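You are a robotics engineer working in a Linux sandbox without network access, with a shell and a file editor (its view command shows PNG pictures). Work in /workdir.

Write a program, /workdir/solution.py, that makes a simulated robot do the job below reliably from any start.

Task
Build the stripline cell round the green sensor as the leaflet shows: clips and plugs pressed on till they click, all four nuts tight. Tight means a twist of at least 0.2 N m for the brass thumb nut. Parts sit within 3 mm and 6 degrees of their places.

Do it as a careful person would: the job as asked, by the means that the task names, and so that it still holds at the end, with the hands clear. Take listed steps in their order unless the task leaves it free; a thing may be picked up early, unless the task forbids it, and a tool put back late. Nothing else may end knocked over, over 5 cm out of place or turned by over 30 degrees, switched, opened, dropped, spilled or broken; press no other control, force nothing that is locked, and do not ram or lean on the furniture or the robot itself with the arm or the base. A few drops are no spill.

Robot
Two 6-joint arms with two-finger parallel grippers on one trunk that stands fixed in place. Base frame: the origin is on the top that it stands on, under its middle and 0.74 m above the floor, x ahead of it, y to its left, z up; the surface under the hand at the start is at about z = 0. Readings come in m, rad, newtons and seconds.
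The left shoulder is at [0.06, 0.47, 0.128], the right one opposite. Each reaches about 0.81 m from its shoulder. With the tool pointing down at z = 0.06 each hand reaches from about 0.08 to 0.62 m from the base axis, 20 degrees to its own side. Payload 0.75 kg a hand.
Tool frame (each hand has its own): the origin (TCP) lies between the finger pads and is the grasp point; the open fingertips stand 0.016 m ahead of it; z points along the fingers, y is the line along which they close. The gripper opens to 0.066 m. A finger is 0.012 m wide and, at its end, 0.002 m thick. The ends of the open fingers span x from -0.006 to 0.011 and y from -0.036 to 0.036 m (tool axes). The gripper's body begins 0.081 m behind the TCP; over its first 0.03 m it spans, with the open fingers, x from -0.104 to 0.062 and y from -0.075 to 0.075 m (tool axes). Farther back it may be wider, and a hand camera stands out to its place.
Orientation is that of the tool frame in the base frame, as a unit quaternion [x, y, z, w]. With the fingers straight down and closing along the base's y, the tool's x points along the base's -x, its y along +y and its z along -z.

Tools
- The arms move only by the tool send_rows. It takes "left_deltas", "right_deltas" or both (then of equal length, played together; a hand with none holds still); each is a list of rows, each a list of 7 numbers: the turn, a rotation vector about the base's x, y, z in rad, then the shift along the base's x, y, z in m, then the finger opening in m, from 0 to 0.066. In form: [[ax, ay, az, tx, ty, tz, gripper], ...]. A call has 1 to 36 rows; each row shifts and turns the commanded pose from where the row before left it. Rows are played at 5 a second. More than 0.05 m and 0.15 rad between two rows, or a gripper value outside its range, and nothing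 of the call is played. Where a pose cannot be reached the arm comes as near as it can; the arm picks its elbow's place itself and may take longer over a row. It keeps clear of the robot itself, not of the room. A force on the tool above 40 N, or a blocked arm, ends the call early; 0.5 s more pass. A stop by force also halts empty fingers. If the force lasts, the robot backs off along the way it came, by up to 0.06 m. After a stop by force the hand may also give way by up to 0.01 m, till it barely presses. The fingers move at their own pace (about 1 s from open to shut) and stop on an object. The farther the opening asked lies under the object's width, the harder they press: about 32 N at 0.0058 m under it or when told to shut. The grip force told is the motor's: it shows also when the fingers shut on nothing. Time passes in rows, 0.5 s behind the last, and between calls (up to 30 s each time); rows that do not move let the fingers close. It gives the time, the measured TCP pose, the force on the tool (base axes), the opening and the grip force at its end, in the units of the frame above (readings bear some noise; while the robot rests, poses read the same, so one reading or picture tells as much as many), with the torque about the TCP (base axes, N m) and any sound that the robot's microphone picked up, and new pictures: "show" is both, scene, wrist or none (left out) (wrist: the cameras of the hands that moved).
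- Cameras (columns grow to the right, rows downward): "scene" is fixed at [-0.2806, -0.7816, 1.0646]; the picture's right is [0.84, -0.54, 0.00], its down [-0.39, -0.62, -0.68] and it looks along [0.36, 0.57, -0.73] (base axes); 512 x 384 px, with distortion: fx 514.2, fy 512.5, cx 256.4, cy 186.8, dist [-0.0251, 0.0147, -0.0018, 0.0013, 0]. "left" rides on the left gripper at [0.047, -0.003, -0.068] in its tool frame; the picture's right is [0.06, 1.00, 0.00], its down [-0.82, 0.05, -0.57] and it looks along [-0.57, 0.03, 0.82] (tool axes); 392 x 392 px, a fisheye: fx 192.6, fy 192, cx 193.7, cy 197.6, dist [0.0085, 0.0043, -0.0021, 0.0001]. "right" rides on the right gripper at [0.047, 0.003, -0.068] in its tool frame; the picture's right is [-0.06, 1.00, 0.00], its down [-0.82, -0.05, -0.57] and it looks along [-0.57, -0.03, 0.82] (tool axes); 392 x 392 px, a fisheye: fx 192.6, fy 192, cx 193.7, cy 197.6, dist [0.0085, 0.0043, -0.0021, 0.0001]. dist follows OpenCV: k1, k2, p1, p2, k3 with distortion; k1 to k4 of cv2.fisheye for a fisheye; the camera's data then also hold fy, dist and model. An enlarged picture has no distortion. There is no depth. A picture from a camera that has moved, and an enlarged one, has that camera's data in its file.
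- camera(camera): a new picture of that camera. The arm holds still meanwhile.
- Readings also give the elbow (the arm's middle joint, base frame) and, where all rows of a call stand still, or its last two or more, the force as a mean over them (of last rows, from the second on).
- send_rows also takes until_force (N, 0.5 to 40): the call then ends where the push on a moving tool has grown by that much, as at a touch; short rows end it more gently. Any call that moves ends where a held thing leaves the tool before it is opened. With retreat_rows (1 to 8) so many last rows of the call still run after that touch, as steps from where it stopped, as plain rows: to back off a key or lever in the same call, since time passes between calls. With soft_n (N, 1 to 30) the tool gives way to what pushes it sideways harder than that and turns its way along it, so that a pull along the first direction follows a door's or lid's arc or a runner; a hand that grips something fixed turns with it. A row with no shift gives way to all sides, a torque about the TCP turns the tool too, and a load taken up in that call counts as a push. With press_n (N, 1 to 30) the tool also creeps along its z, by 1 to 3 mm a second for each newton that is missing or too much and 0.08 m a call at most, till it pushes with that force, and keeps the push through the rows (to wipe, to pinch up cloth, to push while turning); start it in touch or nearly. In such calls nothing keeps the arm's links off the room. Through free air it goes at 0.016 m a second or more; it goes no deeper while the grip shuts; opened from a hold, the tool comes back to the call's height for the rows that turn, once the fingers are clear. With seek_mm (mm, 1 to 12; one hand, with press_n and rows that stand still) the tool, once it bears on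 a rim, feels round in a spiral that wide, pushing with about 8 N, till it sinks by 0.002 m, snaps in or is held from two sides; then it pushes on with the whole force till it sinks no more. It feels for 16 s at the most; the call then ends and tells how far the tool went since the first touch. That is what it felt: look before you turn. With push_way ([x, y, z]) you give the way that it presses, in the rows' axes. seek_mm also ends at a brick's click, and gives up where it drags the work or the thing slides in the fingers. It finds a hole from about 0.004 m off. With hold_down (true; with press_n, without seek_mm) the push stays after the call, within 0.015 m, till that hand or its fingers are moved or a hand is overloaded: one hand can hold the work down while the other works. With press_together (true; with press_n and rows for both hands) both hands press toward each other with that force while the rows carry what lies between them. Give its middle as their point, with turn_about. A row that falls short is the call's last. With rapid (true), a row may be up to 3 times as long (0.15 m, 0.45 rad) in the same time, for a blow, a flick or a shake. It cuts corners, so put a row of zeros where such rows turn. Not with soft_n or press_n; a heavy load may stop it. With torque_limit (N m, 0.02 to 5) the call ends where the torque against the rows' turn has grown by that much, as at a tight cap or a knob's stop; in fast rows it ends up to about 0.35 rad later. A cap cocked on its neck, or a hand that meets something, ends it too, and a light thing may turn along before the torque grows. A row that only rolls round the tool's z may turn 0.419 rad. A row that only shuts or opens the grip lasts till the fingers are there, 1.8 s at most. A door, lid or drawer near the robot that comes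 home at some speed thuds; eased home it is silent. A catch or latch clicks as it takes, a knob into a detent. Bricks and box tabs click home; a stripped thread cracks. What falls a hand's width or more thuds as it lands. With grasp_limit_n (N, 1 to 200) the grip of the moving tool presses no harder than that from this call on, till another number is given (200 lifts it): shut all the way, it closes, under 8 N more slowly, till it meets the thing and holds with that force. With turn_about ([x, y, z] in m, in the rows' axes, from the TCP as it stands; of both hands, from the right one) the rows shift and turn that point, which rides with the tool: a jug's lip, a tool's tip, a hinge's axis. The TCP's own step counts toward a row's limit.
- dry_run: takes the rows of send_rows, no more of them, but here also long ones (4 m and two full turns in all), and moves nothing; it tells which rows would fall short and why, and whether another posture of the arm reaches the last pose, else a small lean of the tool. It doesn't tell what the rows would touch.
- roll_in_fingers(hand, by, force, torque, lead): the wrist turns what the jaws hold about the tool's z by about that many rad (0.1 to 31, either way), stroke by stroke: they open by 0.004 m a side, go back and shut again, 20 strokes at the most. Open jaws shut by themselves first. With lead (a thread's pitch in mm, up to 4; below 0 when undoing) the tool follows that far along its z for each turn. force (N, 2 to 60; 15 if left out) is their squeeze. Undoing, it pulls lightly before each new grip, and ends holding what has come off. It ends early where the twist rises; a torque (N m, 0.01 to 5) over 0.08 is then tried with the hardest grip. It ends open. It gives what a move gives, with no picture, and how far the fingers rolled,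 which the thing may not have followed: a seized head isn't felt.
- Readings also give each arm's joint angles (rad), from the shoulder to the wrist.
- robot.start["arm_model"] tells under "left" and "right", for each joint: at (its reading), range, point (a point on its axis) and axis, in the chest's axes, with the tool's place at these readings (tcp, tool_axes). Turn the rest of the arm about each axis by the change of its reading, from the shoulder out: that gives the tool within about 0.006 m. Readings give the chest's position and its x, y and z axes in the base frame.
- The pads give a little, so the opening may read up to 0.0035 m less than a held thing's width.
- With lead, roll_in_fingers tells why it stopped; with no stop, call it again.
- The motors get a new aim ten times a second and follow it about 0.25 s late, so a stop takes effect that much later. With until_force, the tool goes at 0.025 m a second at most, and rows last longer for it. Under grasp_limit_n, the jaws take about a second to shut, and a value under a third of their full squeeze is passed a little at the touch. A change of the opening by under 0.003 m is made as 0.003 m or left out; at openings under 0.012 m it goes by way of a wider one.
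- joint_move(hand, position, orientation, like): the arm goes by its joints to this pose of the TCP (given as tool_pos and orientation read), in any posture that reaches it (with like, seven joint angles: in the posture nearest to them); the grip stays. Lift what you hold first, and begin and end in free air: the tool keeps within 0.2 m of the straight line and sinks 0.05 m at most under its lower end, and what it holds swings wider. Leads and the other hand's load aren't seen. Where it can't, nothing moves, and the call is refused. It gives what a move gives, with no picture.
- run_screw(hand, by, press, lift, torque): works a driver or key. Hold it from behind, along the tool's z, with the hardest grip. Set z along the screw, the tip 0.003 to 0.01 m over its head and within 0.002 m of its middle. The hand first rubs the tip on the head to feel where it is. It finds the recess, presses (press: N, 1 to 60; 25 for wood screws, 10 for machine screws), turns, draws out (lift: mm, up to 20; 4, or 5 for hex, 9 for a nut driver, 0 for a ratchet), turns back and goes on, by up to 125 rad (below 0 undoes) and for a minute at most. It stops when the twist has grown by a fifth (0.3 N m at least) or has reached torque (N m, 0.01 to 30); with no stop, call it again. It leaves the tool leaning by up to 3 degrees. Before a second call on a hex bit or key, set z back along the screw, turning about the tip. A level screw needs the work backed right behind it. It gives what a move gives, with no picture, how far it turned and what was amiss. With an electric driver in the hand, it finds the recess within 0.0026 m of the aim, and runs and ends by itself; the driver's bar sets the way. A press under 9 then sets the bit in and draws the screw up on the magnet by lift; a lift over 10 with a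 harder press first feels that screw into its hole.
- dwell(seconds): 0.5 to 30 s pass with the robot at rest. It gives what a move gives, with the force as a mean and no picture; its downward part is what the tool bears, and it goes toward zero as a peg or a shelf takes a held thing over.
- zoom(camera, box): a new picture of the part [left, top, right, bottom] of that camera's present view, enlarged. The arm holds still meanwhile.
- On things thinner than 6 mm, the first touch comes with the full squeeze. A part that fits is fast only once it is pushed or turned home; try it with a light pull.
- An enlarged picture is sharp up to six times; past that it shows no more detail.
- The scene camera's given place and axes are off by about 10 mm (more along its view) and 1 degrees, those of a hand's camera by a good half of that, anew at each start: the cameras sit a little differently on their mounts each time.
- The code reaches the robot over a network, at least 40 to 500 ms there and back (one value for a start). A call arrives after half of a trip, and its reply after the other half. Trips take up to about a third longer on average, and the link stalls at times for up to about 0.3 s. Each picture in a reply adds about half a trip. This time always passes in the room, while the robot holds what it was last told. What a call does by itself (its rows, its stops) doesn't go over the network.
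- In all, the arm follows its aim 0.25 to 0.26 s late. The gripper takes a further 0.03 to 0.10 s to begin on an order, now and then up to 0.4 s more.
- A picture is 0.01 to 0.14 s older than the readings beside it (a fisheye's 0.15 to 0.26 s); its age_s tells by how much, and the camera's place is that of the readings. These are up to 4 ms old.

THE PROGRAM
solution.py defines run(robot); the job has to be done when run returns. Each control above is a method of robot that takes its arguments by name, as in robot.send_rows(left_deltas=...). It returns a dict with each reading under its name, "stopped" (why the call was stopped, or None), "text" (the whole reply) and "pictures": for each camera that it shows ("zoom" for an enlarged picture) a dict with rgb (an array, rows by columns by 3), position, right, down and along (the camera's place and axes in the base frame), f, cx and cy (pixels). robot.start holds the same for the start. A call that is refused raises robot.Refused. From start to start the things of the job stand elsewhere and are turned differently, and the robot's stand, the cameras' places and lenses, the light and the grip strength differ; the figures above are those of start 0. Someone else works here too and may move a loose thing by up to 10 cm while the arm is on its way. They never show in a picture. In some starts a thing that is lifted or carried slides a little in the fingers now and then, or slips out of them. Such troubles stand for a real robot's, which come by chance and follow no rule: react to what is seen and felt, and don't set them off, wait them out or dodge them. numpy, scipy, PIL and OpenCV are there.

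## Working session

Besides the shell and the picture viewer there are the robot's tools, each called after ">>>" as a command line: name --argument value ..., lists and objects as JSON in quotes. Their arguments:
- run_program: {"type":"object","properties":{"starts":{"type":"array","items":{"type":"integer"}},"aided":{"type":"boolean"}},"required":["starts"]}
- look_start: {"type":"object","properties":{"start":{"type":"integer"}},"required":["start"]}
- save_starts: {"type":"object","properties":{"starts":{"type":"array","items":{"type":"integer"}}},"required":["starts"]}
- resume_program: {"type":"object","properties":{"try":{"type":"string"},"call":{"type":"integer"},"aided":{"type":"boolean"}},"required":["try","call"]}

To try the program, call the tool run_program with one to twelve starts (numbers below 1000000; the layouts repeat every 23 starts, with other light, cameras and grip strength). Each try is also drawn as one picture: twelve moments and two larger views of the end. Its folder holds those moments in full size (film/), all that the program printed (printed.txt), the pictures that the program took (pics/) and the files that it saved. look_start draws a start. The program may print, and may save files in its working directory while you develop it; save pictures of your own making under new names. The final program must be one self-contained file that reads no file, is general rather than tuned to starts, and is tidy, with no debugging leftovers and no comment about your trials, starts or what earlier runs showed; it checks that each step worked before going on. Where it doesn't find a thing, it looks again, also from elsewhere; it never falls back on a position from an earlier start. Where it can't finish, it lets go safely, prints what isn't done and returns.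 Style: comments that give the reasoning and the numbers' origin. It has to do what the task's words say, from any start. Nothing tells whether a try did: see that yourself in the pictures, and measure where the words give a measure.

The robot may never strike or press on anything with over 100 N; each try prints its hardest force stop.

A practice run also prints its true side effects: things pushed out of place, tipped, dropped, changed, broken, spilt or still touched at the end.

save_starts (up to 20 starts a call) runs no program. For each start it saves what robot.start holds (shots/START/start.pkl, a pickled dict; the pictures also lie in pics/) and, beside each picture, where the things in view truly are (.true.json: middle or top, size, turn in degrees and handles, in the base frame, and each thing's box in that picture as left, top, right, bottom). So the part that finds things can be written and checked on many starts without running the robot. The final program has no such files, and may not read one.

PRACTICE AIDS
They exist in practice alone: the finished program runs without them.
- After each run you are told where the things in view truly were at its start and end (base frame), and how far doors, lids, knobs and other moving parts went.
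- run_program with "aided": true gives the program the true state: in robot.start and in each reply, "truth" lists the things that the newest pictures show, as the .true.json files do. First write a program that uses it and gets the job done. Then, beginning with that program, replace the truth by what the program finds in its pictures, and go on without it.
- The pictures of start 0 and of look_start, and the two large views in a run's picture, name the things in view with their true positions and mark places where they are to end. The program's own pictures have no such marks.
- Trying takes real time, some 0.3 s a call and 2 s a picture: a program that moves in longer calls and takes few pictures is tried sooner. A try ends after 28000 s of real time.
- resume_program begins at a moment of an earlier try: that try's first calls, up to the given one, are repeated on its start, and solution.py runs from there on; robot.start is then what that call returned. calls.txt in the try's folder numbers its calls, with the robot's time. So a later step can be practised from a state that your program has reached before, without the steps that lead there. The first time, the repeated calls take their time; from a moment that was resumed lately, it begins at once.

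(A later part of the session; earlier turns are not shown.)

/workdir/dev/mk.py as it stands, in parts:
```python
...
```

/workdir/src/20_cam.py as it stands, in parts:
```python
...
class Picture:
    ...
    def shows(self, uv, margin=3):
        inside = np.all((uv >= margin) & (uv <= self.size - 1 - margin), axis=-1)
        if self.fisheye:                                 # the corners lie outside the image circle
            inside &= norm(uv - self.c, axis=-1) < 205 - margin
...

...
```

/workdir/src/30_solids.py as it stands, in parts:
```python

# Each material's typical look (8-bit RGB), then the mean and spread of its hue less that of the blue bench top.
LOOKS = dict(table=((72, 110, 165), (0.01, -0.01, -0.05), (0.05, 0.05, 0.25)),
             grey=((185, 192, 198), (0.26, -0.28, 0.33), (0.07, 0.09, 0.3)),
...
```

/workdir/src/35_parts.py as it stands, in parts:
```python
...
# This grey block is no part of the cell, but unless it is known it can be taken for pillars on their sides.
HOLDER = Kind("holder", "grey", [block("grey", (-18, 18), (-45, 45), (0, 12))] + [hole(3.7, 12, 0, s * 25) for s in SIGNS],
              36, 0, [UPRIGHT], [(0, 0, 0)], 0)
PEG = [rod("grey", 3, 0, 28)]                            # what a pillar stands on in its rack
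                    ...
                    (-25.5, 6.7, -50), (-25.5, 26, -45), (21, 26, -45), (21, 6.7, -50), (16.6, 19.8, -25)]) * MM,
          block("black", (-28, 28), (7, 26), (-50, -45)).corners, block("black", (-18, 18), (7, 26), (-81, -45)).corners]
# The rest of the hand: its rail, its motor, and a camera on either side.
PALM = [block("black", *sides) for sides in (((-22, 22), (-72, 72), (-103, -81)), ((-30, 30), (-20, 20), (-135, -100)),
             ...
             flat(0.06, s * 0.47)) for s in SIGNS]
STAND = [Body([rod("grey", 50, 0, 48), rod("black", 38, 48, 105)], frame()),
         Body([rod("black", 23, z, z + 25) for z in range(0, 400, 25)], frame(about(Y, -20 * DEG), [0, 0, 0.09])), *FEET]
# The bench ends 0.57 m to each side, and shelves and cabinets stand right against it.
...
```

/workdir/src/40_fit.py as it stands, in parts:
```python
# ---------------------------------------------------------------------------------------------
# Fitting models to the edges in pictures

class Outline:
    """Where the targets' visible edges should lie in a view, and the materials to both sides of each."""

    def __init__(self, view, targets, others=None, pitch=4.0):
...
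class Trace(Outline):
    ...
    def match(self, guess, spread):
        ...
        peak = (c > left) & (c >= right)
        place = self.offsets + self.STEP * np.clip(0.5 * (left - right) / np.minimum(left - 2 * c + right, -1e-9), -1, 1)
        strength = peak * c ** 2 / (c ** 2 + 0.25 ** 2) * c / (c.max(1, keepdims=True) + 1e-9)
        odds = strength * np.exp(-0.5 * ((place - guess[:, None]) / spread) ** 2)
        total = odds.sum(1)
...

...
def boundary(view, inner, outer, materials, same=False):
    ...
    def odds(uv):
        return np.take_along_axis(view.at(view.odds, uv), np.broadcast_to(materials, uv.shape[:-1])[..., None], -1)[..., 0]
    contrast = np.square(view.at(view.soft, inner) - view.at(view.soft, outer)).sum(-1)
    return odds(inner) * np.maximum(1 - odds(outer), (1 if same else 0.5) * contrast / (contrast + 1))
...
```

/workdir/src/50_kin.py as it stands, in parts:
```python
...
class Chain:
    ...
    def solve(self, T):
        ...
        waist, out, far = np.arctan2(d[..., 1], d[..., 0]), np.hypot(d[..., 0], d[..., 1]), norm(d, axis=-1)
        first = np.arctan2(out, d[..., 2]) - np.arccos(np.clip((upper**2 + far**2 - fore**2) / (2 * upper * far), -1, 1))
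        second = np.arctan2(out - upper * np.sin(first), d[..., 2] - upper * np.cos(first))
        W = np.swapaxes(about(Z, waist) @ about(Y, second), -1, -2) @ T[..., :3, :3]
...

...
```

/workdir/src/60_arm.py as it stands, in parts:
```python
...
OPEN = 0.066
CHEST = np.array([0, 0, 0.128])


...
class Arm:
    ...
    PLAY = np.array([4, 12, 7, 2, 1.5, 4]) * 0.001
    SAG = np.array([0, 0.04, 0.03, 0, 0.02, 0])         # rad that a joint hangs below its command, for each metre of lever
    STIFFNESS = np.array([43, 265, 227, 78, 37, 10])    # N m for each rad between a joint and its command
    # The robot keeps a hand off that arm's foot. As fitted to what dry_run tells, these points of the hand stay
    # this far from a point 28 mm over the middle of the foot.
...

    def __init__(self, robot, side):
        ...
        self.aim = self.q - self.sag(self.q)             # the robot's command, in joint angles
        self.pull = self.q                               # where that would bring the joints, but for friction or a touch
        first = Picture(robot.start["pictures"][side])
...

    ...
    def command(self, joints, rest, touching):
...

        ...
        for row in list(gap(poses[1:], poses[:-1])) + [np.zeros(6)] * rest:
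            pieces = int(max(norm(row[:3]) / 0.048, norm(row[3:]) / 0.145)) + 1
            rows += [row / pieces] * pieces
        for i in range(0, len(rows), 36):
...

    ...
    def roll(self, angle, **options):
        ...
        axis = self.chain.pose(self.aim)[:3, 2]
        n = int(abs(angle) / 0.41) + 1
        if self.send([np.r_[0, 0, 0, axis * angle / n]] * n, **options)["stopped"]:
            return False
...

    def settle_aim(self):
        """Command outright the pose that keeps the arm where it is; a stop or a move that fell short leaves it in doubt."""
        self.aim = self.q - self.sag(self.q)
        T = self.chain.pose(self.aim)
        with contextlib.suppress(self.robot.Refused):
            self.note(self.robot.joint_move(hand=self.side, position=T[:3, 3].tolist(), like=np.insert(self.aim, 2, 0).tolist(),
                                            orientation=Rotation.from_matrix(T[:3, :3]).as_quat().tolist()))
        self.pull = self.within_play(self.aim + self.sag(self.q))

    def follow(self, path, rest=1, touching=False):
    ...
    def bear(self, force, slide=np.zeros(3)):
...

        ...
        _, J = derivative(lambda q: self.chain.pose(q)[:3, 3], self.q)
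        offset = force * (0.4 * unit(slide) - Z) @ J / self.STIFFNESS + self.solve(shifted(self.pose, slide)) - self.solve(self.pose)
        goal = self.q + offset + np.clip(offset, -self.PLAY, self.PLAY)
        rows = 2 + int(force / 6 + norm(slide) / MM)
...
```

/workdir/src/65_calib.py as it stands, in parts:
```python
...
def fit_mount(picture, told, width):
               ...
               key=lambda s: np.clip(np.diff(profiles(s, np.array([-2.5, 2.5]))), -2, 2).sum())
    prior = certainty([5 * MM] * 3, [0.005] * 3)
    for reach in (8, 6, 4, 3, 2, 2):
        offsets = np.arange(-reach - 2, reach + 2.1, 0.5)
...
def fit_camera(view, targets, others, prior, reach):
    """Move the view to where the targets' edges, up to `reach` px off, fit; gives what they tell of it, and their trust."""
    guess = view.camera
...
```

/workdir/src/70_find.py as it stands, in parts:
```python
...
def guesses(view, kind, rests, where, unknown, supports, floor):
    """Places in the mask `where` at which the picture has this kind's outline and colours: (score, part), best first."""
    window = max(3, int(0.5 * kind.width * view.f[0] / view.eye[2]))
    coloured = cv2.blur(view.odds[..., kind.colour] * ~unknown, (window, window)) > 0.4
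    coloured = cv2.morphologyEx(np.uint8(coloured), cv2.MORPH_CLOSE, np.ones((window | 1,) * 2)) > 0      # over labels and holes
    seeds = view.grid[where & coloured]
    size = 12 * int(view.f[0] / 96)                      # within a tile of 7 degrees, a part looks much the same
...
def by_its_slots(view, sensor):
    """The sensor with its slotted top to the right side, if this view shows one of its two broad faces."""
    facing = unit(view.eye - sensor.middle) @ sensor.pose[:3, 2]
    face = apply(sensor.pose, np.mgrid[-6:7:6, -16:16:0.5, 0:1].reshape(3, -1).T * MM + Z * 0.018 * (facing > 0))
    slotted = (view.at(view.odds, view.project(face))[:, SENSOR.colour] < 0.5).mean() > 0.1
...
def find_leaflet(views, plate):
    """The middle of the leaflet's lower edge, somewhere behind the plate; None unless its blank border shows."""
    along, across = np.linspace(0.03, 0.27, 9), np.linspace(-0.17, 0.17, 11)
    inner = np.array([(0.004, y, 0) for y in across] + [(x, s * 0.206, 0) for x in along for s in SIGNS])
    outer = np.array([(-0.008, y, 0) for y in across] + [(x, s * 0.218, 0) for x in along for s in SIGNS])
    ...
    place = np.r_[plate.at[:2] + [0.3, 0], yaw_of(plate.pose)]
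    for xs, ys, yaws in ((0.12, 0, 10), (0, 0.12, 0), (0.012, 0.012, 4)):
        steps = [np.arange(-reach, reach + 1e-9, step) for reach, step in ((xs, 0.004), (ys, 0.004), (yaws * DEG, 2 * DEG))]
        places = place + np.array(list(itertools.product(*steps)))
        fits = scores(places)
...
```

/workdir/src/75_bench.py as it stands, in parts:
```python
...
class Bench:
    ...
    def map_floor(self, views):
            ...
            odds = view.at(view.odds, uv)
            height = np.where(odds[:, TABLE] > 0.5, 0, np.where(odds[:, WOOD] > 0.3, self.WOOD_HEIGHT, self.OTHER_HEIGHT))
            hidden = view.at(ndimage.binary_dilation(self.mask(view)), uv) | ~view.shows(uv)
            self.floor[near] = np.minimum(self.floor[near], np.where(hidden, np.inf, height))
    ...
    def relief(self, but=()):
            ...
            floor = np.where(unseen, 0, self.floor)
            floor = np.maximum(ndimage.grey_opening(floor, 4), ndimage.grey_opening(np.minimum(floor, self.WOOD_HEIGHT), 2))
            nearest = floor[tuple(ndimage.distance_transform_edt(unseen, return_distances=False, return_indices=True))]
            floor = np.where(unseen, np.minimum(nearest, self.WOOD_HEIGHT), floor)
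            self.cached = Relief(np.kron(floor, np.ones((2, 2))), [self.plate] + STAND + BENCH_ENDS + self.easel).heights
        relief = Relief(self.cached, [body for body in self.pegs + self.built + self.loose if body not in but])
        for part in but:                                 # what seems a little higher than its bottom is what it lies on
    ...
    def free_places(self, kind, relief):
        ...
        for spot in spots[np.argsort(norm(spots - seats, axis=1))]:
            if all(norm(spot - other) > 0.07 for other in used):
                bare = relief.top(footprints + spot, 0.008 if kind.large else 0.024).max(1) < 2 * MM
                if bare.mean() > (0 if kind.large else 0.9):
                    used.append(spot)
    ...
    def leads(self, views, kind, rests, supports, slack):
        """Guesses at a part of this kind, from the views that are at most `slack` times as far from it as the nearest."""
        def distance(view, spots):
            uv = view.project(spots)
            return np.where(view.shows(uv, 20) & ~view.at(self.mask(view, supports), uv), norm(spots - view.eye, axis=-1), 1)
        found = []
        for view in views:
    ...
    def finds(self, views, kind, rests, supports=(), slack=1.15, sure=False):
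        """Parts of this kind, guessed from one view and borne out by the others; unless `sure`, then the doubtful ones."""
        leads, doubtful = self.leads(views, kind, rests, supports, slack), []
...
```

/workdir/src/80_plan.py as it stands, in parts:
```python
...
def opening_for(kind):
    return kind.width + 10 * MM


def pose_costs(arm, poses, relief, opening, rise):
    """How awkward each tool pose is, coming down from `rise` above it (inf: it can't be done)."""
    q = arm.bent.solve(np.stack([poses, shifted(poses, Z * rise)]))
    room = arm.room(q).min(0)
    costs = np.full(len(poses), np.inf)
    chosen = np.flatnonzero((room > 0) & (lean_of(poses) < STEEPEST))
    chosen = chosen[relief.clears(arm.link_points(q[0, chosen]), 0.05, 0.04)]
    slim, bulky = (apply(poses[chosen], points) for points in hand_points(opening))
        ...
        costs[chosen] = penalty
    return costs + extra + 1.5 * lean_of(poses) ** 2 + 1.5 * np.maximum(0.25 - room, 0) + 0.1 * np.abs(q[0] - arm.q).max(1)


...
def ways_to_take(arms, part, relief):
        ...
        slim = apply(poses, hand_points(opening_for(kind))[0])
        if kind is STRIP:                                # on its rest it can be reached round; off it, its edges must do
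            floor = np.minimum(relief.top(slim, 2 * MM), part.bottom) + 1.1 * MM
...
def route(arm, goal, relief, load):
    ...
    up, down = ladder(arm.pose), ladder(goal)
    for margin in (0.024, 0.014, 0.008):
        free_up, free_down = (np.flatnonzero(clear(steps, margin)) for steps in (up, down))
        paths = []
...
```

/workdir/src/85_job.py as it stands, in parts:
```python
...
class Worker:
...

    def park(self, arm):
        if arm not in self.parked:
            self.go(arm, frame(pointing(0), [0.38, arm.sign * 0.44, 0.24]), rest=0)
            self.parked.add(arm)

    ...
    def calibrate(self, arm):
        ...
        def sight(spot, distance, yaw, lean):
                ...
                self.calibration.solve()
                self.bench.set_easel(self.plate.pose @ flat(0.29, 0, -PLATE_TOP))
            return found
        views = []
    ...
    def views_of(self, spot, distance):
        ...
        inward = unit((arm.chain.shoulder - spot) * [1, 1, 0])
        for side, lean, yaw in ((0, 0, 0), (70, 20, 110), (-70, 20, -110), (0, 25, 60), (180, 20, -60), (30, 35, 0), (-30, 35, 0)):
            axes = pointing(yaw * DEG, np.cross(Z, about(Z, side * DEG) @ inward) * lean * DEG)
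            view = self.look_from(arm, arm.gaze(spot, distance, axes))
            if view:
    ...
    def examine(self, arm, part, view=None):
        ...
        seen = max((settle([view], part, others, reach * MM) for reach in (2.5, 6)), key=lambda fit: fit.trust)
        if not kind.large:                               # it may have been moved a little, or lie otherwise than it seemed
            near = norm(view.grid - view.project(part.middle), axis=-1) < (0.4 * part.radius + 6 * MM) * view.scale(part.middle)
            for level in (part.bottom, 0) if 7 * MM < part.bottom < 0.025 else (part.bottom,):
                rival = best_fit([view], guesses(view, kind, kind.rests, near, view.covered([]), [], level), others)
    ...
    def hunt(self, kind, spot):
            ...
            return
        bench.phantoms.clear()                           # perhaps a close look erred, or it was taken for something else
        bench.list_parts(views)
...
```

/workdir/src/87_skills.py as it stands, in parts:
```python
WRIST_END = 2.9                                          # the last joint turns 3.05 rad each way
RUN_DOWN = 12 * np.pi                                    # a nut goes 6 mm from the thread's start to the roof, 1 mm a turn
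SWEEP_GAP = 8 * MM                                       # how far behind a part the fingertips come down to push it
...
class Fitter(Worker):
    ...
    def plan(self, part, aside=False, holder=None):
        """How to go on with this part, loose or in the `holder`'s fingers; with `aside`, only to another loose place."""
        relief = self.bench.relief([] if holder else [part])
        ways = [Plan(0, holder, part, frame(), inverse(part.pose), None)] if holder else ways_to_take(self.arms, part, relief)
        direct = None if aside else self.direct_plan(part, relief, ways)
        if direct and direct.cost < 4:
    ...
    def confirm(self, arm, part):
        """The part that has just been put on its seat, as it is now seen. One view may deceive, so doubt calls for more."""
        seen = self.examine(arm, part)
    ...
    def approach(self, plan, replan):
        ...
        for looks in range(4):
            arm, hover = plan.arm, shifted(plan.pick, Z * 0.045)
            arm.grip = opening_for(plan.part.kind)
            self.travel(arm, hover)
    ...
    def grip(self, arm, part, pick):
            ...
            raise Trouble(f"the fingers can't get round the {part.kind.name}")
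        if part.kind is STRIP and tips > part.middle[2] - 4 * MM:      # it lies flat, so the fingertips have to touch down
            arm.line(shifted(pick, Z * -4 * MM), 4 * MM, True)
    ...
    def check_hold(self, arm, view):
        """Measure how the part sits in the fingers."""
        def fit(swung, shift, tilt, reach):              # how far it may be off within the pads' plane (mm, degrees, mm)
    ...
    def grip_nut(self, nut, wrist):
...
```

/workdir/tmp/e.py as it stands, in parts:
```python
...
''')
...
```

```bash
cd /workdir && cp -r src tmp/src_before_wrap && cat > tmp/wrap.py <<'EOF'
import sys; sys.path.insert(0,'dev')
from ed import *
f='src/35_parts.py'
sub(f,'''HOLDER = Kind("holder", "grey", [block("grey", (-18, 18), (-45, 45), (0, 12))] + [hole(3.7, 12, 0, s * 25) for s in SIGNS],
              36, 0, [UPRIGHT], [(0, 0, 0)], 0)''','''HOLDER = Kind("holder", "grey", [block("grey", (-18, 18), (-45, 45), (0, 12))]
              + [hole(3.7, 12, 0, s * 25) for s in SIGNS], 36, 0, [UPRIGHT], [(0, 0, 0)], 0)''')
sub(f,'''          block("black", (-28, 28), (7, 26), (-50, -45)).corners, block("black", (-18, 18), (7, 26), (-81, -45)).corners]''',
'''          block("black", (-28, 28), (7, 26), (-50, -45)).corners,
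          block("black", (-18, 18), (7, 26), (-81, -45)).corners]''')
sub(f,'''STAND = [Body([rod("grey", 50, 0, 48), rod("black", 38, 48, 105)], frame()),
         Body([rod("black", 23, z, z + 25) for z in range(0, 400, 25)], frame(about(Y, -20 * DEG), [0, 0, 0.09])), *FEET]''',
'''MAST = [Body([rod("grey", 50, 0, 48), rod("black", 38, 48, 105)], frame()),
        Body([rod("black", 23, z, z + 25) for z in range(0, 400, 25)], frame(about(Y, -20 * DEG), [0, 0, 0.09]))]
STAND = MAST + FEET''')
f='src/40_fit.py'
sub(f,'''        place = self.offsets + self.STEP * np.clip(0.5 * (left - right) / np.minimum(left - 2 * c + right, -1e-9), -1, 1)
''','''        vertex = 0.5 * (left - right) / np.minimum(left - 2 * c + right, -1e-9)      # of a parabola through the three
        place = self.offsets + self.STEP * np.clip(vertex, -1, 1)
''')
sub(f,'''        return np.take_along_axis(view.at(view.odds, uv), np.broadcast_to(materials, uv.shape[:-1])[..., None], -1)[..., 0]
''','''        chosen = np.broadcast_to(materials, uv.shape[:-1])[..., None]
        return np.take_along_axis(view.at(view.odds, uv), chosen, -1)[..., 0]
''')
f='src/50_kin.py'
sub(f,'''        first = np.arctan2(out, d[..., 2]) - np.arccos(np.clip((upper**2 + far**2 - fore**2) / (2 * upper * far), -1, 1))
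''','''        cosine = np.clip((upper**2 + far**2 - fore**2) / (2 * upper * far), -1, 1)
        first = np.arctan2(out, d[..., 2]) - np.arccos(cosine)
''')
f='src/60_arm.py'
sub(f,'''    SAG = np.array([0, 0.04, 0.03, 0, 0.02, 0])         # rad that a joint hangs below its command, for each metre of lever
    STIFFNESS = np.array([43, 265, 227, 78, 37, 10])    # N m for each rad between a joint and its command
''','''    SAG = np.array([0, 0.04, 0.03, 0, 0.02, 0])          # rad that a joint hangs under its command, per metre of lever
    STIFFNESS = np.array([43, 265, 227, 78, 37, 10])     # N m for each rad between a joint and its command
''')
sub(f,"# where that would bring the joints, but for friction or a touch","# where that would bring them, but for friction or a touch")
sub(f,'''"""Command outright the pose that keeps the arm where it is; a stop or a move that fell short leaves it in doubt."""''',
'''"""Command outright the pose that keeps the arm where it is; a stop or a short move leaves that in doubt."""''')
sub(f,'''        with contextlib.suppress(self.robot.Refused):
            self.note(self.robot.joint_move(hand=self.side, position=T[:3, 3].tolist(), like=np.insert(self.aim, 2, 0).tolist(),
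                                            orientation=Rotation.from_matrix(T[:3, :3]).as_quat().tolist()))
''','''        with contextlib.suppress(self.robot.Refused):
            self.note(self.robot.joint_move(hand=self.side, position=T[:3, 3].tolist(),
                                            orientation=Rotation.from_matrix(T[:3, :3]).as_quat().tolist(),
                                            like=np.insert(self.aim, 2, 0).tolist()))
''')
sub(f,'''        offset = force * (0.4 * unit(slide) - Z) @ J / self.STIFFNESS + self.solve(shifted(self.pose, slide)) - self.solve(self.pose)
''','''        load = force * (0.4 * unit(slide) - Z) @ J
        offset = load / self.STIFFNESS + self.solve(shifted(self.pose, slide)) - self.solve(self.pose)
''')
f='src/65_calib.py'
sub(f,'''"""Move the view to where the targets' edges, up to `reach` px off, fit; gives what they tell of it, and their trust."""''',
'''"""Move the view to where the targets' edges, up to `reach` px off, fit; gives their information and trust."""''')
f='src/70_find.py'
sub(f,'''"""Places in the mask `where` at which the picture has this kind's outline and colours: (score, part), best first."""''',
'''"""Places in the mask `where` that show this kind's outline and colours: (score, part), best first."""''')
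sub(f,'''    coloured = cv2.morphologyEx(np.uint8(coloured), cv2.MORPH_CLOSE, np.ones((window | 1,) * 2)) > 0      # over labels and holes
''','''    patch = np.ones((window | 1,) * 2)                   # to close it over labels and holes
    coloured = cv2.morphologyEx(np.uint8(coloured), cv2.MORPH_CLOSE, patch) > 0
''')
sub(f,'''    for xs, ys, yaws in ((0.12, 0, 10), (0, 0.12, 0), (0.012, 0.012, 4)):
        steps = [np.arange(-reach, reach + 1e-9, step) for reach, step in ((xs, 0.004), (ys, 0.004), (yaws * DEG, 2 * DEG))]
''','''    for reaches in ((0.12, 0, 10 * DEG), (0, 0.12, 0), (0.012, 0.012, 4 * DEG)):      # in x, y and turn
        steps = [np.arange(-reach, reach + 1e-9, step) for reach, step in zip(reaches, (0.004, 0.004, 2 * DEG))]
''')
f='src/75_bench.py'
sub(f,'''            height = np.where(odds[:, TABLE] > 0.5, 0, np.where(odds[:, WOOD] > 0.3, self.WOOD_HEIGHT, self.OTHER_HEIGHT))
''','''            height = np.select([odds[:, TABLE] > 0.5, odds[:, WOOD] > 0.3], [0, self.WOOD_HEIGHT], self.OTHER_HEIGHT)
''')
sub(f,'''            floor = np.maximum(ndimage.grey_opening(floor, 4), ndimage.grey_opening(np.minimum(floor, self.WOOD_HEIGHT), 2))
''','''            low = np.minimum(floor, self.WOOD_HEIGHT)
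            floor = np.maximum(ndimage.grey_opening(floor, 4), ndimage.grey_opening(low, 2))
''')
sub(f,'''            self.cached = Relief(np.kron(floor, np.ones((2, 2))), [self.plate] + STAND + BENCH_ENDS + self.easel).heights
''','''            fixed = [self.plate] + STAND + BENCH_ENDS + self.easel
            self.cached = Relief(np.kron(floor, np.ones((2, 2))), fixed).heights
''')
sub(f,'''"""Guesses at a part of this kind, from the views that are at most `slack` times as far from it as the nearest."""''',
'''"""Guesses at a part of this kind, from the views at most `slack` times as far from it as the nearest."""''')
sub(f,'''            return np.where(view.shows(uv, 20) & ~view.at(self.mask(view, supports), uv), norm(spots - view.eye, axis=-1), 1)
''','''            seen = view.shows(uv, 20) & ~view.at(self.mask(view, supports), uv)
            return np.where(seen, norm(spots - view.eye, axis=-1), 1)
''')
sub(f,'''"""Parts of this kind, guessed from one view and borne out by the others; unless `sure`, then the doubtful ones."""''',
'''"""Parts of this kind that one view suggests and others bear out; unless `sure`, then the doubtful ones."""''')
f='src/80_plan.py'
sub(f,'''    return costs + extra + 1.5 * lean_of(poses) ** 2 + 1.5 * np.maximum(0.25 - room, 0) + 0.1 * np.abs(q[0] - arm.q).max(1)
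''','''    strain = 1.5 * (lean_of(poses) ** 2 + np.maximum(0.25 - room, 0))
    return costs + extra + strain + 0.1 * np.abs(q[0] - arm.q).max(1)
''')
sub(f,"# on its rest it can be reached round; off it, its edges must do","# off its rest, there is no reaching below its edges")
f='src/85_job.py'
sub(f,'''        for side, lean, yaw in ((0, 0, 0), (70, 20, 110), (-70, 20, -110), (0, 25, 60), (180, 20, -60), (30, 35, 0), (-30, 35, 0)):
''','''        for side, lean, yaw in ((0, 0, 0), (70, 20, 110), (-70, 20, -110), (0, 25, 60), (180, 20, -60),
                                (30, 35, 0), (-30, 35, 0)):
''')
sub(f,'''        if not kind.large:                               # it may have been moved a little, or lie otherwise than it seemed
            near = norm(view.grid - view.project(part.middle), axis=-1) < (0.4 * part.radius + 6 * MM) * view.scale(part.middle)
''','''        if not kind.large:                               # it may have been nudged, or lie otherwise than it seemed
            within = (0.4 * part.radius + 6 * MM) * view.scale(part.middle)
            near = norm(view.grid - view.project(part.middle), axis=-1) < within
''')
sub(f,"# perhaps a close look erred, or it was taken for something else","# a close look may have erred, or it passed for something else")
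f='src/87_skills.py'
sub(f,"# a nut goes 6 mm from the thread's start to the roof, 1 mm a turn","# 6 mm from the thread's start to the roof, at 1 mm a turn")
sub(f,'''"""How to go on with this part, loose or in the `holder`'s fingers; with `aside`, only to another loose place."""
        relief = self.bench.relief([] if holder else [part])
        ways = [Plan(0, holder, part, frame(), inverse(part.pose), None)] if holder else ways_to_take(self.arms, part, relief)
''','''"""How to go on with this part, loose or in the `holder`'s fingers; with `aside`, not to its seat."""
        relief = self.bench.relief([] if holder else [part])
        if holder:
            ways = [Plan(0, holder, part, frame(), inverse(part.pose), None)]
        else:
            ways = ways_to_take(self.arms, part, relief)
''')
sub(f,'''"""The part that has just been put on its seat, as it is now seen. One view may deceive, so doubt calls for more."""''',
'''"""The part just put on its seat, as it is now seen. One view may deceive, so doubt calls for more."""''')
sub(f,"4 * MM:      # it lies flat, so the fingertips have to touch down","4 * MM:      # it lies flat: the fingertips must touch down")
sub(f,"# how far it may be off within the pads' plane (mm, degrees, mm)","# how far it may be off in the pads' plane (mm, degrees, mm)")
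sub(f,'''        views = [view] if held.kind.large else [arm.zoom(view, apply(view.tool, held.middle) + 1.1 * held.radius * AROUND)]
''','''        bounds = apply(view.tool, held.middle) + 1.1 * held.radius * AROUND
        views = [view if held.kind.large else arm.zoom(view, bounds)]
''')
sub(f,"# the hand would have to lean where it may have no room","# the hand may have no room to lean that far")
sub(f,'''"""Grip a nut on its stud with the wrist at this angle; gives the arm, and the twist that its friction reads as."""''',
'''"""Grip a nut on its stud with the wrist at this angle; gives the arm, and what its friction reads as twist."""''')
f='src/90_run.py'
sub(f,'''"""Push a part out from where no grip gets round it. It has to be looked for anew, also if that can't be done."""''',
'''"""Push a part out from where no grip gets round it. Whether or not that works, it is looked for anew."""''')
EOF
python tmp/wrap.py && grep -nE '^.{121,}$' src/*.py | cut -c1-200; python dev/lint.py; python dev/mk.py
```

```text
unused def run
unused arg edges eye
unused arg edges step
long Counter()
2492 lines
```

```bash
cd /workdir && cat > tmp/cmts.py <<'EOF'
import sys; sys.path.insert(0,'dev')
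from ed import *
f='src/20_cam.py'
sub(f,"# the corners lie outside the image circle","# the corners lie outside the image circle, 205 px in radius")
f='src/30_solids.py'
sub(f,"# Each material's typical look (8-bit RGB), then the mean and spread of its hue less that of the blue bench top.\n",
"# Each material's typical look (8-bit RGB), then the mean and spread of its hue less that of the blue bench top,\n# as sampled from the hand cameras' pictures.\n")
f='src/40_fit.py'
sub(f,"# Fitting models to the edges in pictures\n","""# Fitting models to the edges in pictures
#
# A fit's trust is the share of the model's edges that show where they should. Shadows and like colours hide some,
# so a true fit has about 0.6 to 0.9, and a chance one seldom over 0.3. Limits on trust are set between the two.
""")
sub(f,"        strength = peak * c ** 2 / (c ** 2 + 0.25 ** 2) * c / (c.max(1, keepdims=True) + 1e-9)\n",
"        # A contrast of 0.25 is about that of the grain, and weaker peaks beside a strong one are mostly shadows.\n        strength = peak * c ** 2 / (c ** 2 + 0.25 ** 2) * c / (c.max(1, keepdims=True) + 1e-9)\n")
f='src/60_arm.py'
sub(f,"CHEST = np.array([0, 0, 0.128])\n","CHEST = np.array([0, 0, 0.128])                          # level with the shoulders\n")
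sub(f,"    STIFFNESS = np.array([43, 265, 227, 78, 37, 10])     # N m for each rad between a joint and its command\n",
"    STIFFNESS = np.array([43, 265, 227, 78, 37, 10])     # N m per rad off its command, from the readings under load\n")
sub(f,"            pieces = int(max(norm(row[:3]) / 0.048, norm(row[3:]) / 0.145)) + 1\n",
"            pieces = int(max(norm(row[:3]) / 0.048, norm(row[3:]) / 0.145)) + 1      # a row's limits: 0.05 and 0.15\n")
sub(f,"        n = int(abs(angle) / 0.41) + 1\n","        n = int(abs(angle) / 0.41) + 1                   # a row that only rolls may turn 0.419 rad\n")
f='src/65_calib.py'
sub(f,"    prior = certainty([5 * MM] * 3, [0.005] * 3)\n","    prior = certainty([5 * MM] * 3, [0.005] * 3)         # about what the hand cameras' data are said to be off by\n")
f='src/70_find.py'
sub(f,'''    facing = unit(view.eye - sensor.middle) @ sensor.pose[:3, 2]
''','''    # The sensor is 18 mm high. Its dark slots take up well over a tenth of its top's middle, and its bottom has none.
    facing = unit(view.eye - sensor.middle) @ sensor.pose[:3, 2]
''')
sub(f,'''    along, across = np.linspace(0.03, 0.27, 9), np.linspace(-0.17, 0.17, 11)
''','''    # Pairs of points to both sides of the sheet's lower edge, and of its side edges, which are 0.21 m from its middle.
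    along, across = np.linspace(0.03, 0.27, 9), np.linspace(-0.17, 0.17, 11)
''')
f='src/75_bench.py'
sub(f,'''            if all(norm(spot - other) > 0.07 for other in used):
''','''            if all(norm(spot - other) > 0.07 for other in used):
                # An open finger needs 24 mm beside a small part; a large one is held well inside its own outline.
''')
f='src/80_plan.py'
sub(f,'''    return kind.width + 10 * MM
''','''    return kind.width + 10 * MM                          # 5 mm a side: twice what sight and arm together are off by
''')
sub(f,'''    """How awkward each tool pose is, coming down from `rise` above it (inf: it can't be done)."""
''','''    """How awkward each tool pose is, coming down from `rise` above it (inf: it can't be done).

    Upright and in the open it costs next to nothing. A lean of 45 degrees adds about 1, and so do fingers that pass
    something by only 4 mm; a pose that has failed before adds 3. From 4 on, a detour is worth looking for.
    """
''')
sub(f,'''    for margin in (0.024, 0.014, 0.008):
''','''    for margin in (0.024, 0.014, 0.008):                 # as wide as it can be had; the arm may hang 8 mm low
''')
f='src/85_job.py'
sub(f,'''    def park(self, arm):
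        if arm not in self.parked:
''','''    def park(self, arm):
        """Wait before the arm's own foot, high over all parts and out of the other arm's way."""
        if arm not in self.parked:
''')
sub(f,"                self.bench.set_easel(self.plate.pose @ flat(0.29, 0, -PLATE_TOP))\n",
"                self.bench.set_easel(self.plate.pose @ flat(0.29, 0, -PLATE_TOP))      # behind it, till it is seen\n")
f='src/87_skills.py'
sub(f,'''            arm, hover = plan.arm, shifted(plan.pick, Z * 0.045)
''','''            arm, hover = plan.arm, shifted(plan.pick, Z * 0.045)      # from there it shows beyond the fingertips
''')
sub(f,'''        self.let_go(arm, opening_for(NUT))
        if np.minimum(twists[1:], twists[:-1]).max() < 0.22:
''','''        self.let_go(arm, opening_for(NUT))
        if np.minimum(twists[1:], twists[:-1]).max() < 0.22:      # the 0.2 N m that are asked for, and that scatter
''')
EOF
python tmp/cmts.py && grep -nE '^.{121,}$' src/*.py | cut -c1-200; python dev/lint.py; python dev/mk.py spies; grep -niE 'trial|start [0-9]|earlier run|debug|TODO' src/*.py | cut -c1-160
```

```text
unused def run
unused arg edges eye
unused arg edges step
long Counter()
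2636 lines
src/65_calib.py:89:        trial = copy.copy(view)
src/65_calib.py:90:        trial.tool = tool
src/65_calib.py:91:        info, trust = fit_camera(trial, cell, others, certainty([0.02] * 3, [0.1] * 3), 8)
src/65_calib.py:93:            best, best_trust = (trial.camera, info), trust
src/85_job.py:87:            trial = copy.copy(view)
src/85_job.py:88:            fits.append((fit_camera(trial, self.bench.cell, arm.load(view.tool), prior, reach)[1], trial.camera))
```

```bash
cd /workdir && sed -i 's/\btrial\b/twin/g' src/65_calib.py src/85_job.py && python dev/lint.py && python dev/mk.py spies && python - <<'EOF'
import sys; sys.path.insert(0,'/workdir')
import solution; print('ok', solution.STEPS[0].name)
EOF
```

```text
unused def run
unused arg edges eye
unused arg edges step
long Counter()
2636 lines
ok sensor
```

>>> run_program --starts '[93,95,97,99,101,103,104,105,107,108,110,111]'

```text
start 93: the simulator could not run this start; take another

start 95: the simulator could not run this start; take another

start 97: the simulator could not run this start; take another

start 99: the simulator could not run this start; take another

start 101: the simulator could not run this start; take another

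start 103: the simulator could not run this start; take another

start 104: the simulator could not run this start; take another

start 105: the simulator could not run this start; take another

start 107: the simulator could not run this start; take another

start 108: the simulator could not run this start; take another

start 110: the simulator could not run this start; take another

start 111: the simulator could not run this start; take another
```

```bash
cd /workdir; ls -t runs | head -5; df -h /workdir /tmp | cat; du -sh runs tmp; free -m | head -2
```

```text
056_start105
056_start97
056_start93
056_start103
056_start95
Filesystem      Size  Used Avail Use% Mounted on
/dev/vda        252G  7.9G   74G  10% /
/dev/vda        252G  7.9G   74G  10% /
5.2G	runs
1.2G	tmp
               total        used        free      shared  buff/cache   available
Mem:            3984         340        3589          13         293        3644
```

```bash
cd /workdir && ls -la runs/056_start93 runs/056_start105 | head -40; cat runs/056_start93/printed.txt 2>/dev/null | tail -5; tail -5 runs/056_start93/trace.txt 2>/dev/null
```

```text
runs/056_start105:
total 7440
drwxr-xr-x   4 agent agent   4096 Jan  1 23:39 .
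drwxr-xr-x 111 agent agent   4096 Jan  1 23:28 ..
drwxr-xr-x   2 agent agent  12288 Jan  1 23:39 .link
-rw-r--r--   1 agent agent 825325 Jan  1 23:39 at_127.pkl
-rw-r--r--   1 agent agent 825329 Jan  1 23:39 at_154.pkl
-rw-r--r--   1 agent agent 825129 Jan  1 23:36 at_43.pkl
-rw-r--r--   1 agent agent 825300 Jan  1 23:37 at_44.pkl
-rw-r--r--   1 agent agent 825334 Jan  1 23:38 at_93.pkl
-rw-r--r--   1 agent agent 825334 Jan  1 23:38 cp_insulator0.pkl
-rw-r--r--   1 agent agent 825325 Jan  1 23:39 cp_insulator1.pkl
-rw-r--r--   1 agent agent 825300 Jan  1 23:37 cp_sensor0.pkl
-rw-r--r--   1 agent agent 825329 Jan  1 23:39 cp_strip0.pkl
drwxr-xr-x   2 agent agent   4096 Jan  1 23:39 pics
-rw-r--r--   1 agent agent     55 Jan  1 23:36 printed.txt
-rw-r--r--   1 agent agent 135287 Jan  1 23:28 solution.py
-rw-r--r--   1 agent agent   2515 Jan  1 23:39 trace.txt

runs/056_start93:
total 9060
drwxr-xr-x   4 agent agent   4096 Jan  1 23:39 .
drwxr-xr-x 111 agent agent   4096 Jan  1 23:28 ..
drwxr-xr-x   2 agent agent  12288 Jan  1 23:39 .link
-rw-r--r--   1 agent agent 825122 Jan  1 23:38 at_100.pkl
-rw-r--r--   1 agent agent 825122 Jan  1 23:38 at_114.pkl
-rw-r--r--   1 agent agent 825122 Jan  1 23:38 at_124.pkl
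-rw-r--r--   1 agent agent 825122 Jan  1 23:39 at_138.pkl
-rw-r--r--   1 agent agent 825122 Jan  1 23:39 at_146.pkl
-rw-r--r--   1 agent agent 825129 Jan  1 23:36 at_43.pkl
-rw-r--r--   1 agent agent 823895 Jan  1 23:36 at_54.pkl
-rw-r--r--   1 agent agent 825122 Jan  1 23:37 at_76.pkl
-rw-r--r--   1 agent agent 825122 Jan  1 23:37 at_84.pkl
-rw-r--r--   1 agent agent 825122 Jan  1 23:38 at_92.pkl
-rw-r--r--   1 agent agent 825122 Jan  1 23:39 cp_sensor0.pkl
drwxr-xr-x   2 agent agent   4096 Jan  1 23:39 pics
-rw-r--r--   1 agent agent    868 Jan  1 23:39 printed.txt
-rw-r--r--   1 agent agent 135287 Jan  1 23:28 solution.py
-rw-r--r--   1 agent agent   5009 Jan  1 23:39 trace.txt
[98] Trouble: the right arm stopped: stopped in row 6 (right hand): the force on the tool passe
[112] Trouble: the right arm stopped: stopped in row 6 (right hand): the force on the tool passe
[122] Trouble: the right arm stopped: stopped in row 3 (right hand): the force on the tool passe
[136] Trouble: the right arm stopped: stopped in row 6 (right hand): the force on the tool passe
[144] Trouble: the right arm stopped: stopped in row 5 (right hand): the force on the tool passe
[141]   seen sensor r [1.  9.3 0.  0.  0. ] 0.78 L 0.8
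[144]     stopped in row 5 (right hand): the force on the tool passed its limit at 44 N (the readings are from after the stop); the commanded pose is now the measured one
Trouble: the right arm stopped: stopped in row 5 (right hand): the force on the tool passed its limit at 44 N (the readings are from after the stop); the commanded pose is now the measured one
[144] TROUBLE above
[146] CP sensor0 322 688
```

```bash
cd /workdir && cut -c1-230 runs/056_start93/trace.txt | head -70; for s in 95 97 99 101 103 104 105 107 108 110 111; do echo "== $s: $(grep -c TROUBLE runs/056_start$s/trace.txt) $(tail -1 runs/056_start$s/trace.txt | cut -c1-100)"; grep Trouble runs/056_start$s/printed.txt | cut -c1-120; done
```

```text
[43] missing [] weak []
[43] CP sensor0 90 477
[46]   seen sensor r [-0.6  1.2 -0.5 -0.2  0.1] 0.75 U -0.13
[46] take sensor r to [ 0.14 -0.02] 3.22 30 30 [0.065, -0.297, 0.009]
[52]     stopped in row 7 (right hand): the held thing left the tool; the commanded pose is now the measured one
Trouble: the right arm stopped: stopped in row 7 (right hand): the held thing left the tool; the commanded pose is now the measured one
[52] TROUBLE above
[54] CP sensor0 141 510
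[57] resync command go r [ 0.  2.  7. -0. -0. -0.] moved [ 0. -0. -0. -0. -0.  0.]
[68]   seen sensor r [ 0.1  0.6 -0.6  0.6  1.2] 0.75 L -0.32
[68] hunt sensor [([0.064, -0.214, 0.018], 'L', 0.75)]
[71]   seen sensor r [-0.1  0.4  0.6 -0.3 -0.7] 0.78 L 0.72
[74]     stopped in row 5 (right hand): the force on the tool passed its limit at 49 N (the readings are from after the stop); the commanded pose is now the measured one
Trouble: the right arm stopped: stopped in row 5 (right hand): the force on the tool passed its limit at 49 N (the readings are from after the stop); the commanded pose is now the measured one
[74] TROUBLE above
[76] CP sensor0 204 568
[79]   seen sensor r [ 0.4  7.2 -0.1  0.1 -0. ] 0.78 L 0.6
[82]     stopped in row 6 (right hand): the force on the tool passed its limit at 42 N (the readings are from after the stop); the commanded pose is now the measured one
Trouble: the right arm stopped: stopped in row 6 (right hand): the force on the tool passed its limit at 42 N (the readings are from after the stop); the commanded pose is now the measured one
[82] TROUBLE above
[84] CP sensor0 219 581
[87]   seen sensor r [ 0.1  5.7  0.1 -0.1  0. ] 0.78 L 0.66
[90]     stopped in row 5 (right hand): the force on the tool passed its limit at 40 N (the readings are from after the stop); the commanded pose is now the measured one
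Trouble: the right arm stopped: stopped in row 5 (right hand): the force on the tool passed its limit at 40 N (the readings are from after the stop); the commanded pose is now the measured one
[90] TROUBLE above
[92] CP sensor0 232 598
[95]   seen sensor r [ 0.2  1.  -0.   0.   0. ] 0.78 L 0.62
[98]     stopped in row 6 (right hand): the force on the tool passed its limit at 41 N (the readings are from after the stop); the commanded pose is now the measured one
Trouble: the right arm stopped: stopped in row 6 (right hand): the force on the tool passed its limit at 41 N (the readings are from after the stop); the commanded pose is now the measured one
[98] TROUBLE above
[100] CP sensor0 247 612
[103]   seen sensor r [ 0.2  5.9 -0.1  0.  -0. ] 0.78 L 0.55
[107] resync command line r [ 0. 11. 21.  3.  0. -0.] moved [ 0. -0.  1. -0.  0. -0.]
[109] resync command line r [-2. 10. 20.  3.  0.  1.] moved [ 0. -0.  1. -0. -0. -0.]
[111] resync command line r [-1. 10. 20.  3.  0. -0.] moved [-0. -0.  0. -0.  0. -0.]
[112]     stopped in row 6 (right hand): the force on the tool passed its limit at 44 N (the readings are from after the stop); the commanded pose is now the measured one
Trouble: the right arm stopped: stopped in row 6 (right hand): the force on the tool passed its limit at 44 N (the readings are from after the stop); the commanded pose is now the measured one
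[112] TROUBLE above
[114] CP sensor0 269 633
[117]   seen sensor r [ 0.2  7.8  0.1 -0.   0. ] 0.78 L 0.68
[121] resync command line r [-2. 12. 22.  3. -0.  1.] moved [-0.  0.  1. -0.  0. -0.]
[122]     stopped in row 3 (right hand): the force on the tool passed its limit at 42 N (the readings are from after the stop); the commanded pose is now the measured one
Trouble: the right arm stopped: stopped in row 3 (right hand): the force on the tool passed its limit at 42 N (the readings are from after the stop); the commanded pose is now the measured one
[122] TROUBLE above
[124] CP sensor0 285 650
[127]   seen sensor r [ 0.3  6.8  0.1 -0.  -0. ] 0.78 L 0.77
[131] resync command line r [-2. 11. 23.  3. -0.  0.] moved [ 0.  0.  1.  0.  0. -0.]
[133] resync command line r [-0.  7. 19.  3.  0.  0.] moved [ 0.  0.  1.  0.  0. -0.]
[135] resync command line r [-2.  8. 19.  3.  0.  1.] moved [ 0.  0.  1. -0. -0. -0.]
[136]     stopped in row 6 (right hand): the force on the tool passed its limit at 40 N (the readings are from after the stop); the commanded pose is now the measured one
Trouble: the right arm stopped: stopped in row 6 (right hand): the force on the tool passed its limit at 40 N (the readings are from after the stop); the commanded pose is now the measured one
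[136] TROUBLE above
[138] CP sensor0 306 670
[141]   seen sensor r [1.  9.3 0.  0.  0. ] 0.78 L 0.8
[144]     stopped in row 5 (right hand): the force on the tool passed its limit at 44 N (the readings are from after the stop); the commanded pose is now the measured one
Trouble: the right arm stopped: stopped in row 5 (right hand): the force on the tool passed its limit at 44 N (the readings are from after the stop); the commanded pose is now the measured one
[144] TROUBLE above
[146] CP sensor0 322 688
== 95: 0 [138]   held [-0.  -0.1  1.2 -0.7] [0.76, 0.76, 0.76] w 47.2
== 97: 0 [136] CP clip0 288 670
== 99: 0 [154]     bear 7 [ 0.  -0.1 -0. ] [-0.9  2.2 12.8] [ 2.9 -3.6 12.1]
== 101: 0 [161]   held [ 0.6  0.4 -1.6  0.2] [0.74, 0.74, 0.74] w 14.9
== 103: 1 [133] take strip l direct 0.55 2 0 [0.456, 0.115, 0.014]
[94] Trouble: the insulator is no longer where it was
== 104: 1 [93] TROUBLE above
[93] Trouble: no sensor is to be seen
== 105: 1 [154] CP strip0 306 682
[43] Trouble: the right arm can't get where it is sent
== 107: 1 [178]     bear 17 [ 0.2 -0.  -1.5] [-0.   0.4  0.4] [ 0.2  0.8 18.8]
[100] Trouble: the insulator is no longer where it was
== 108: 0 [153]   plate [-0.1 -0.2  0. ] [0.8 0.8 0.8] trim [-0.1  0.1  0.6 -0.1 -0.  -0. ] 0.0
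== 110: 1 [131]   seen insulator r NONE
[105] Trouble: the insulator is no longer where it was
== 111: 0 [145]   held [ 5.2 -0.1 -5.5  2.2] [0.16, 0.16, 0.16] w 18.9
```

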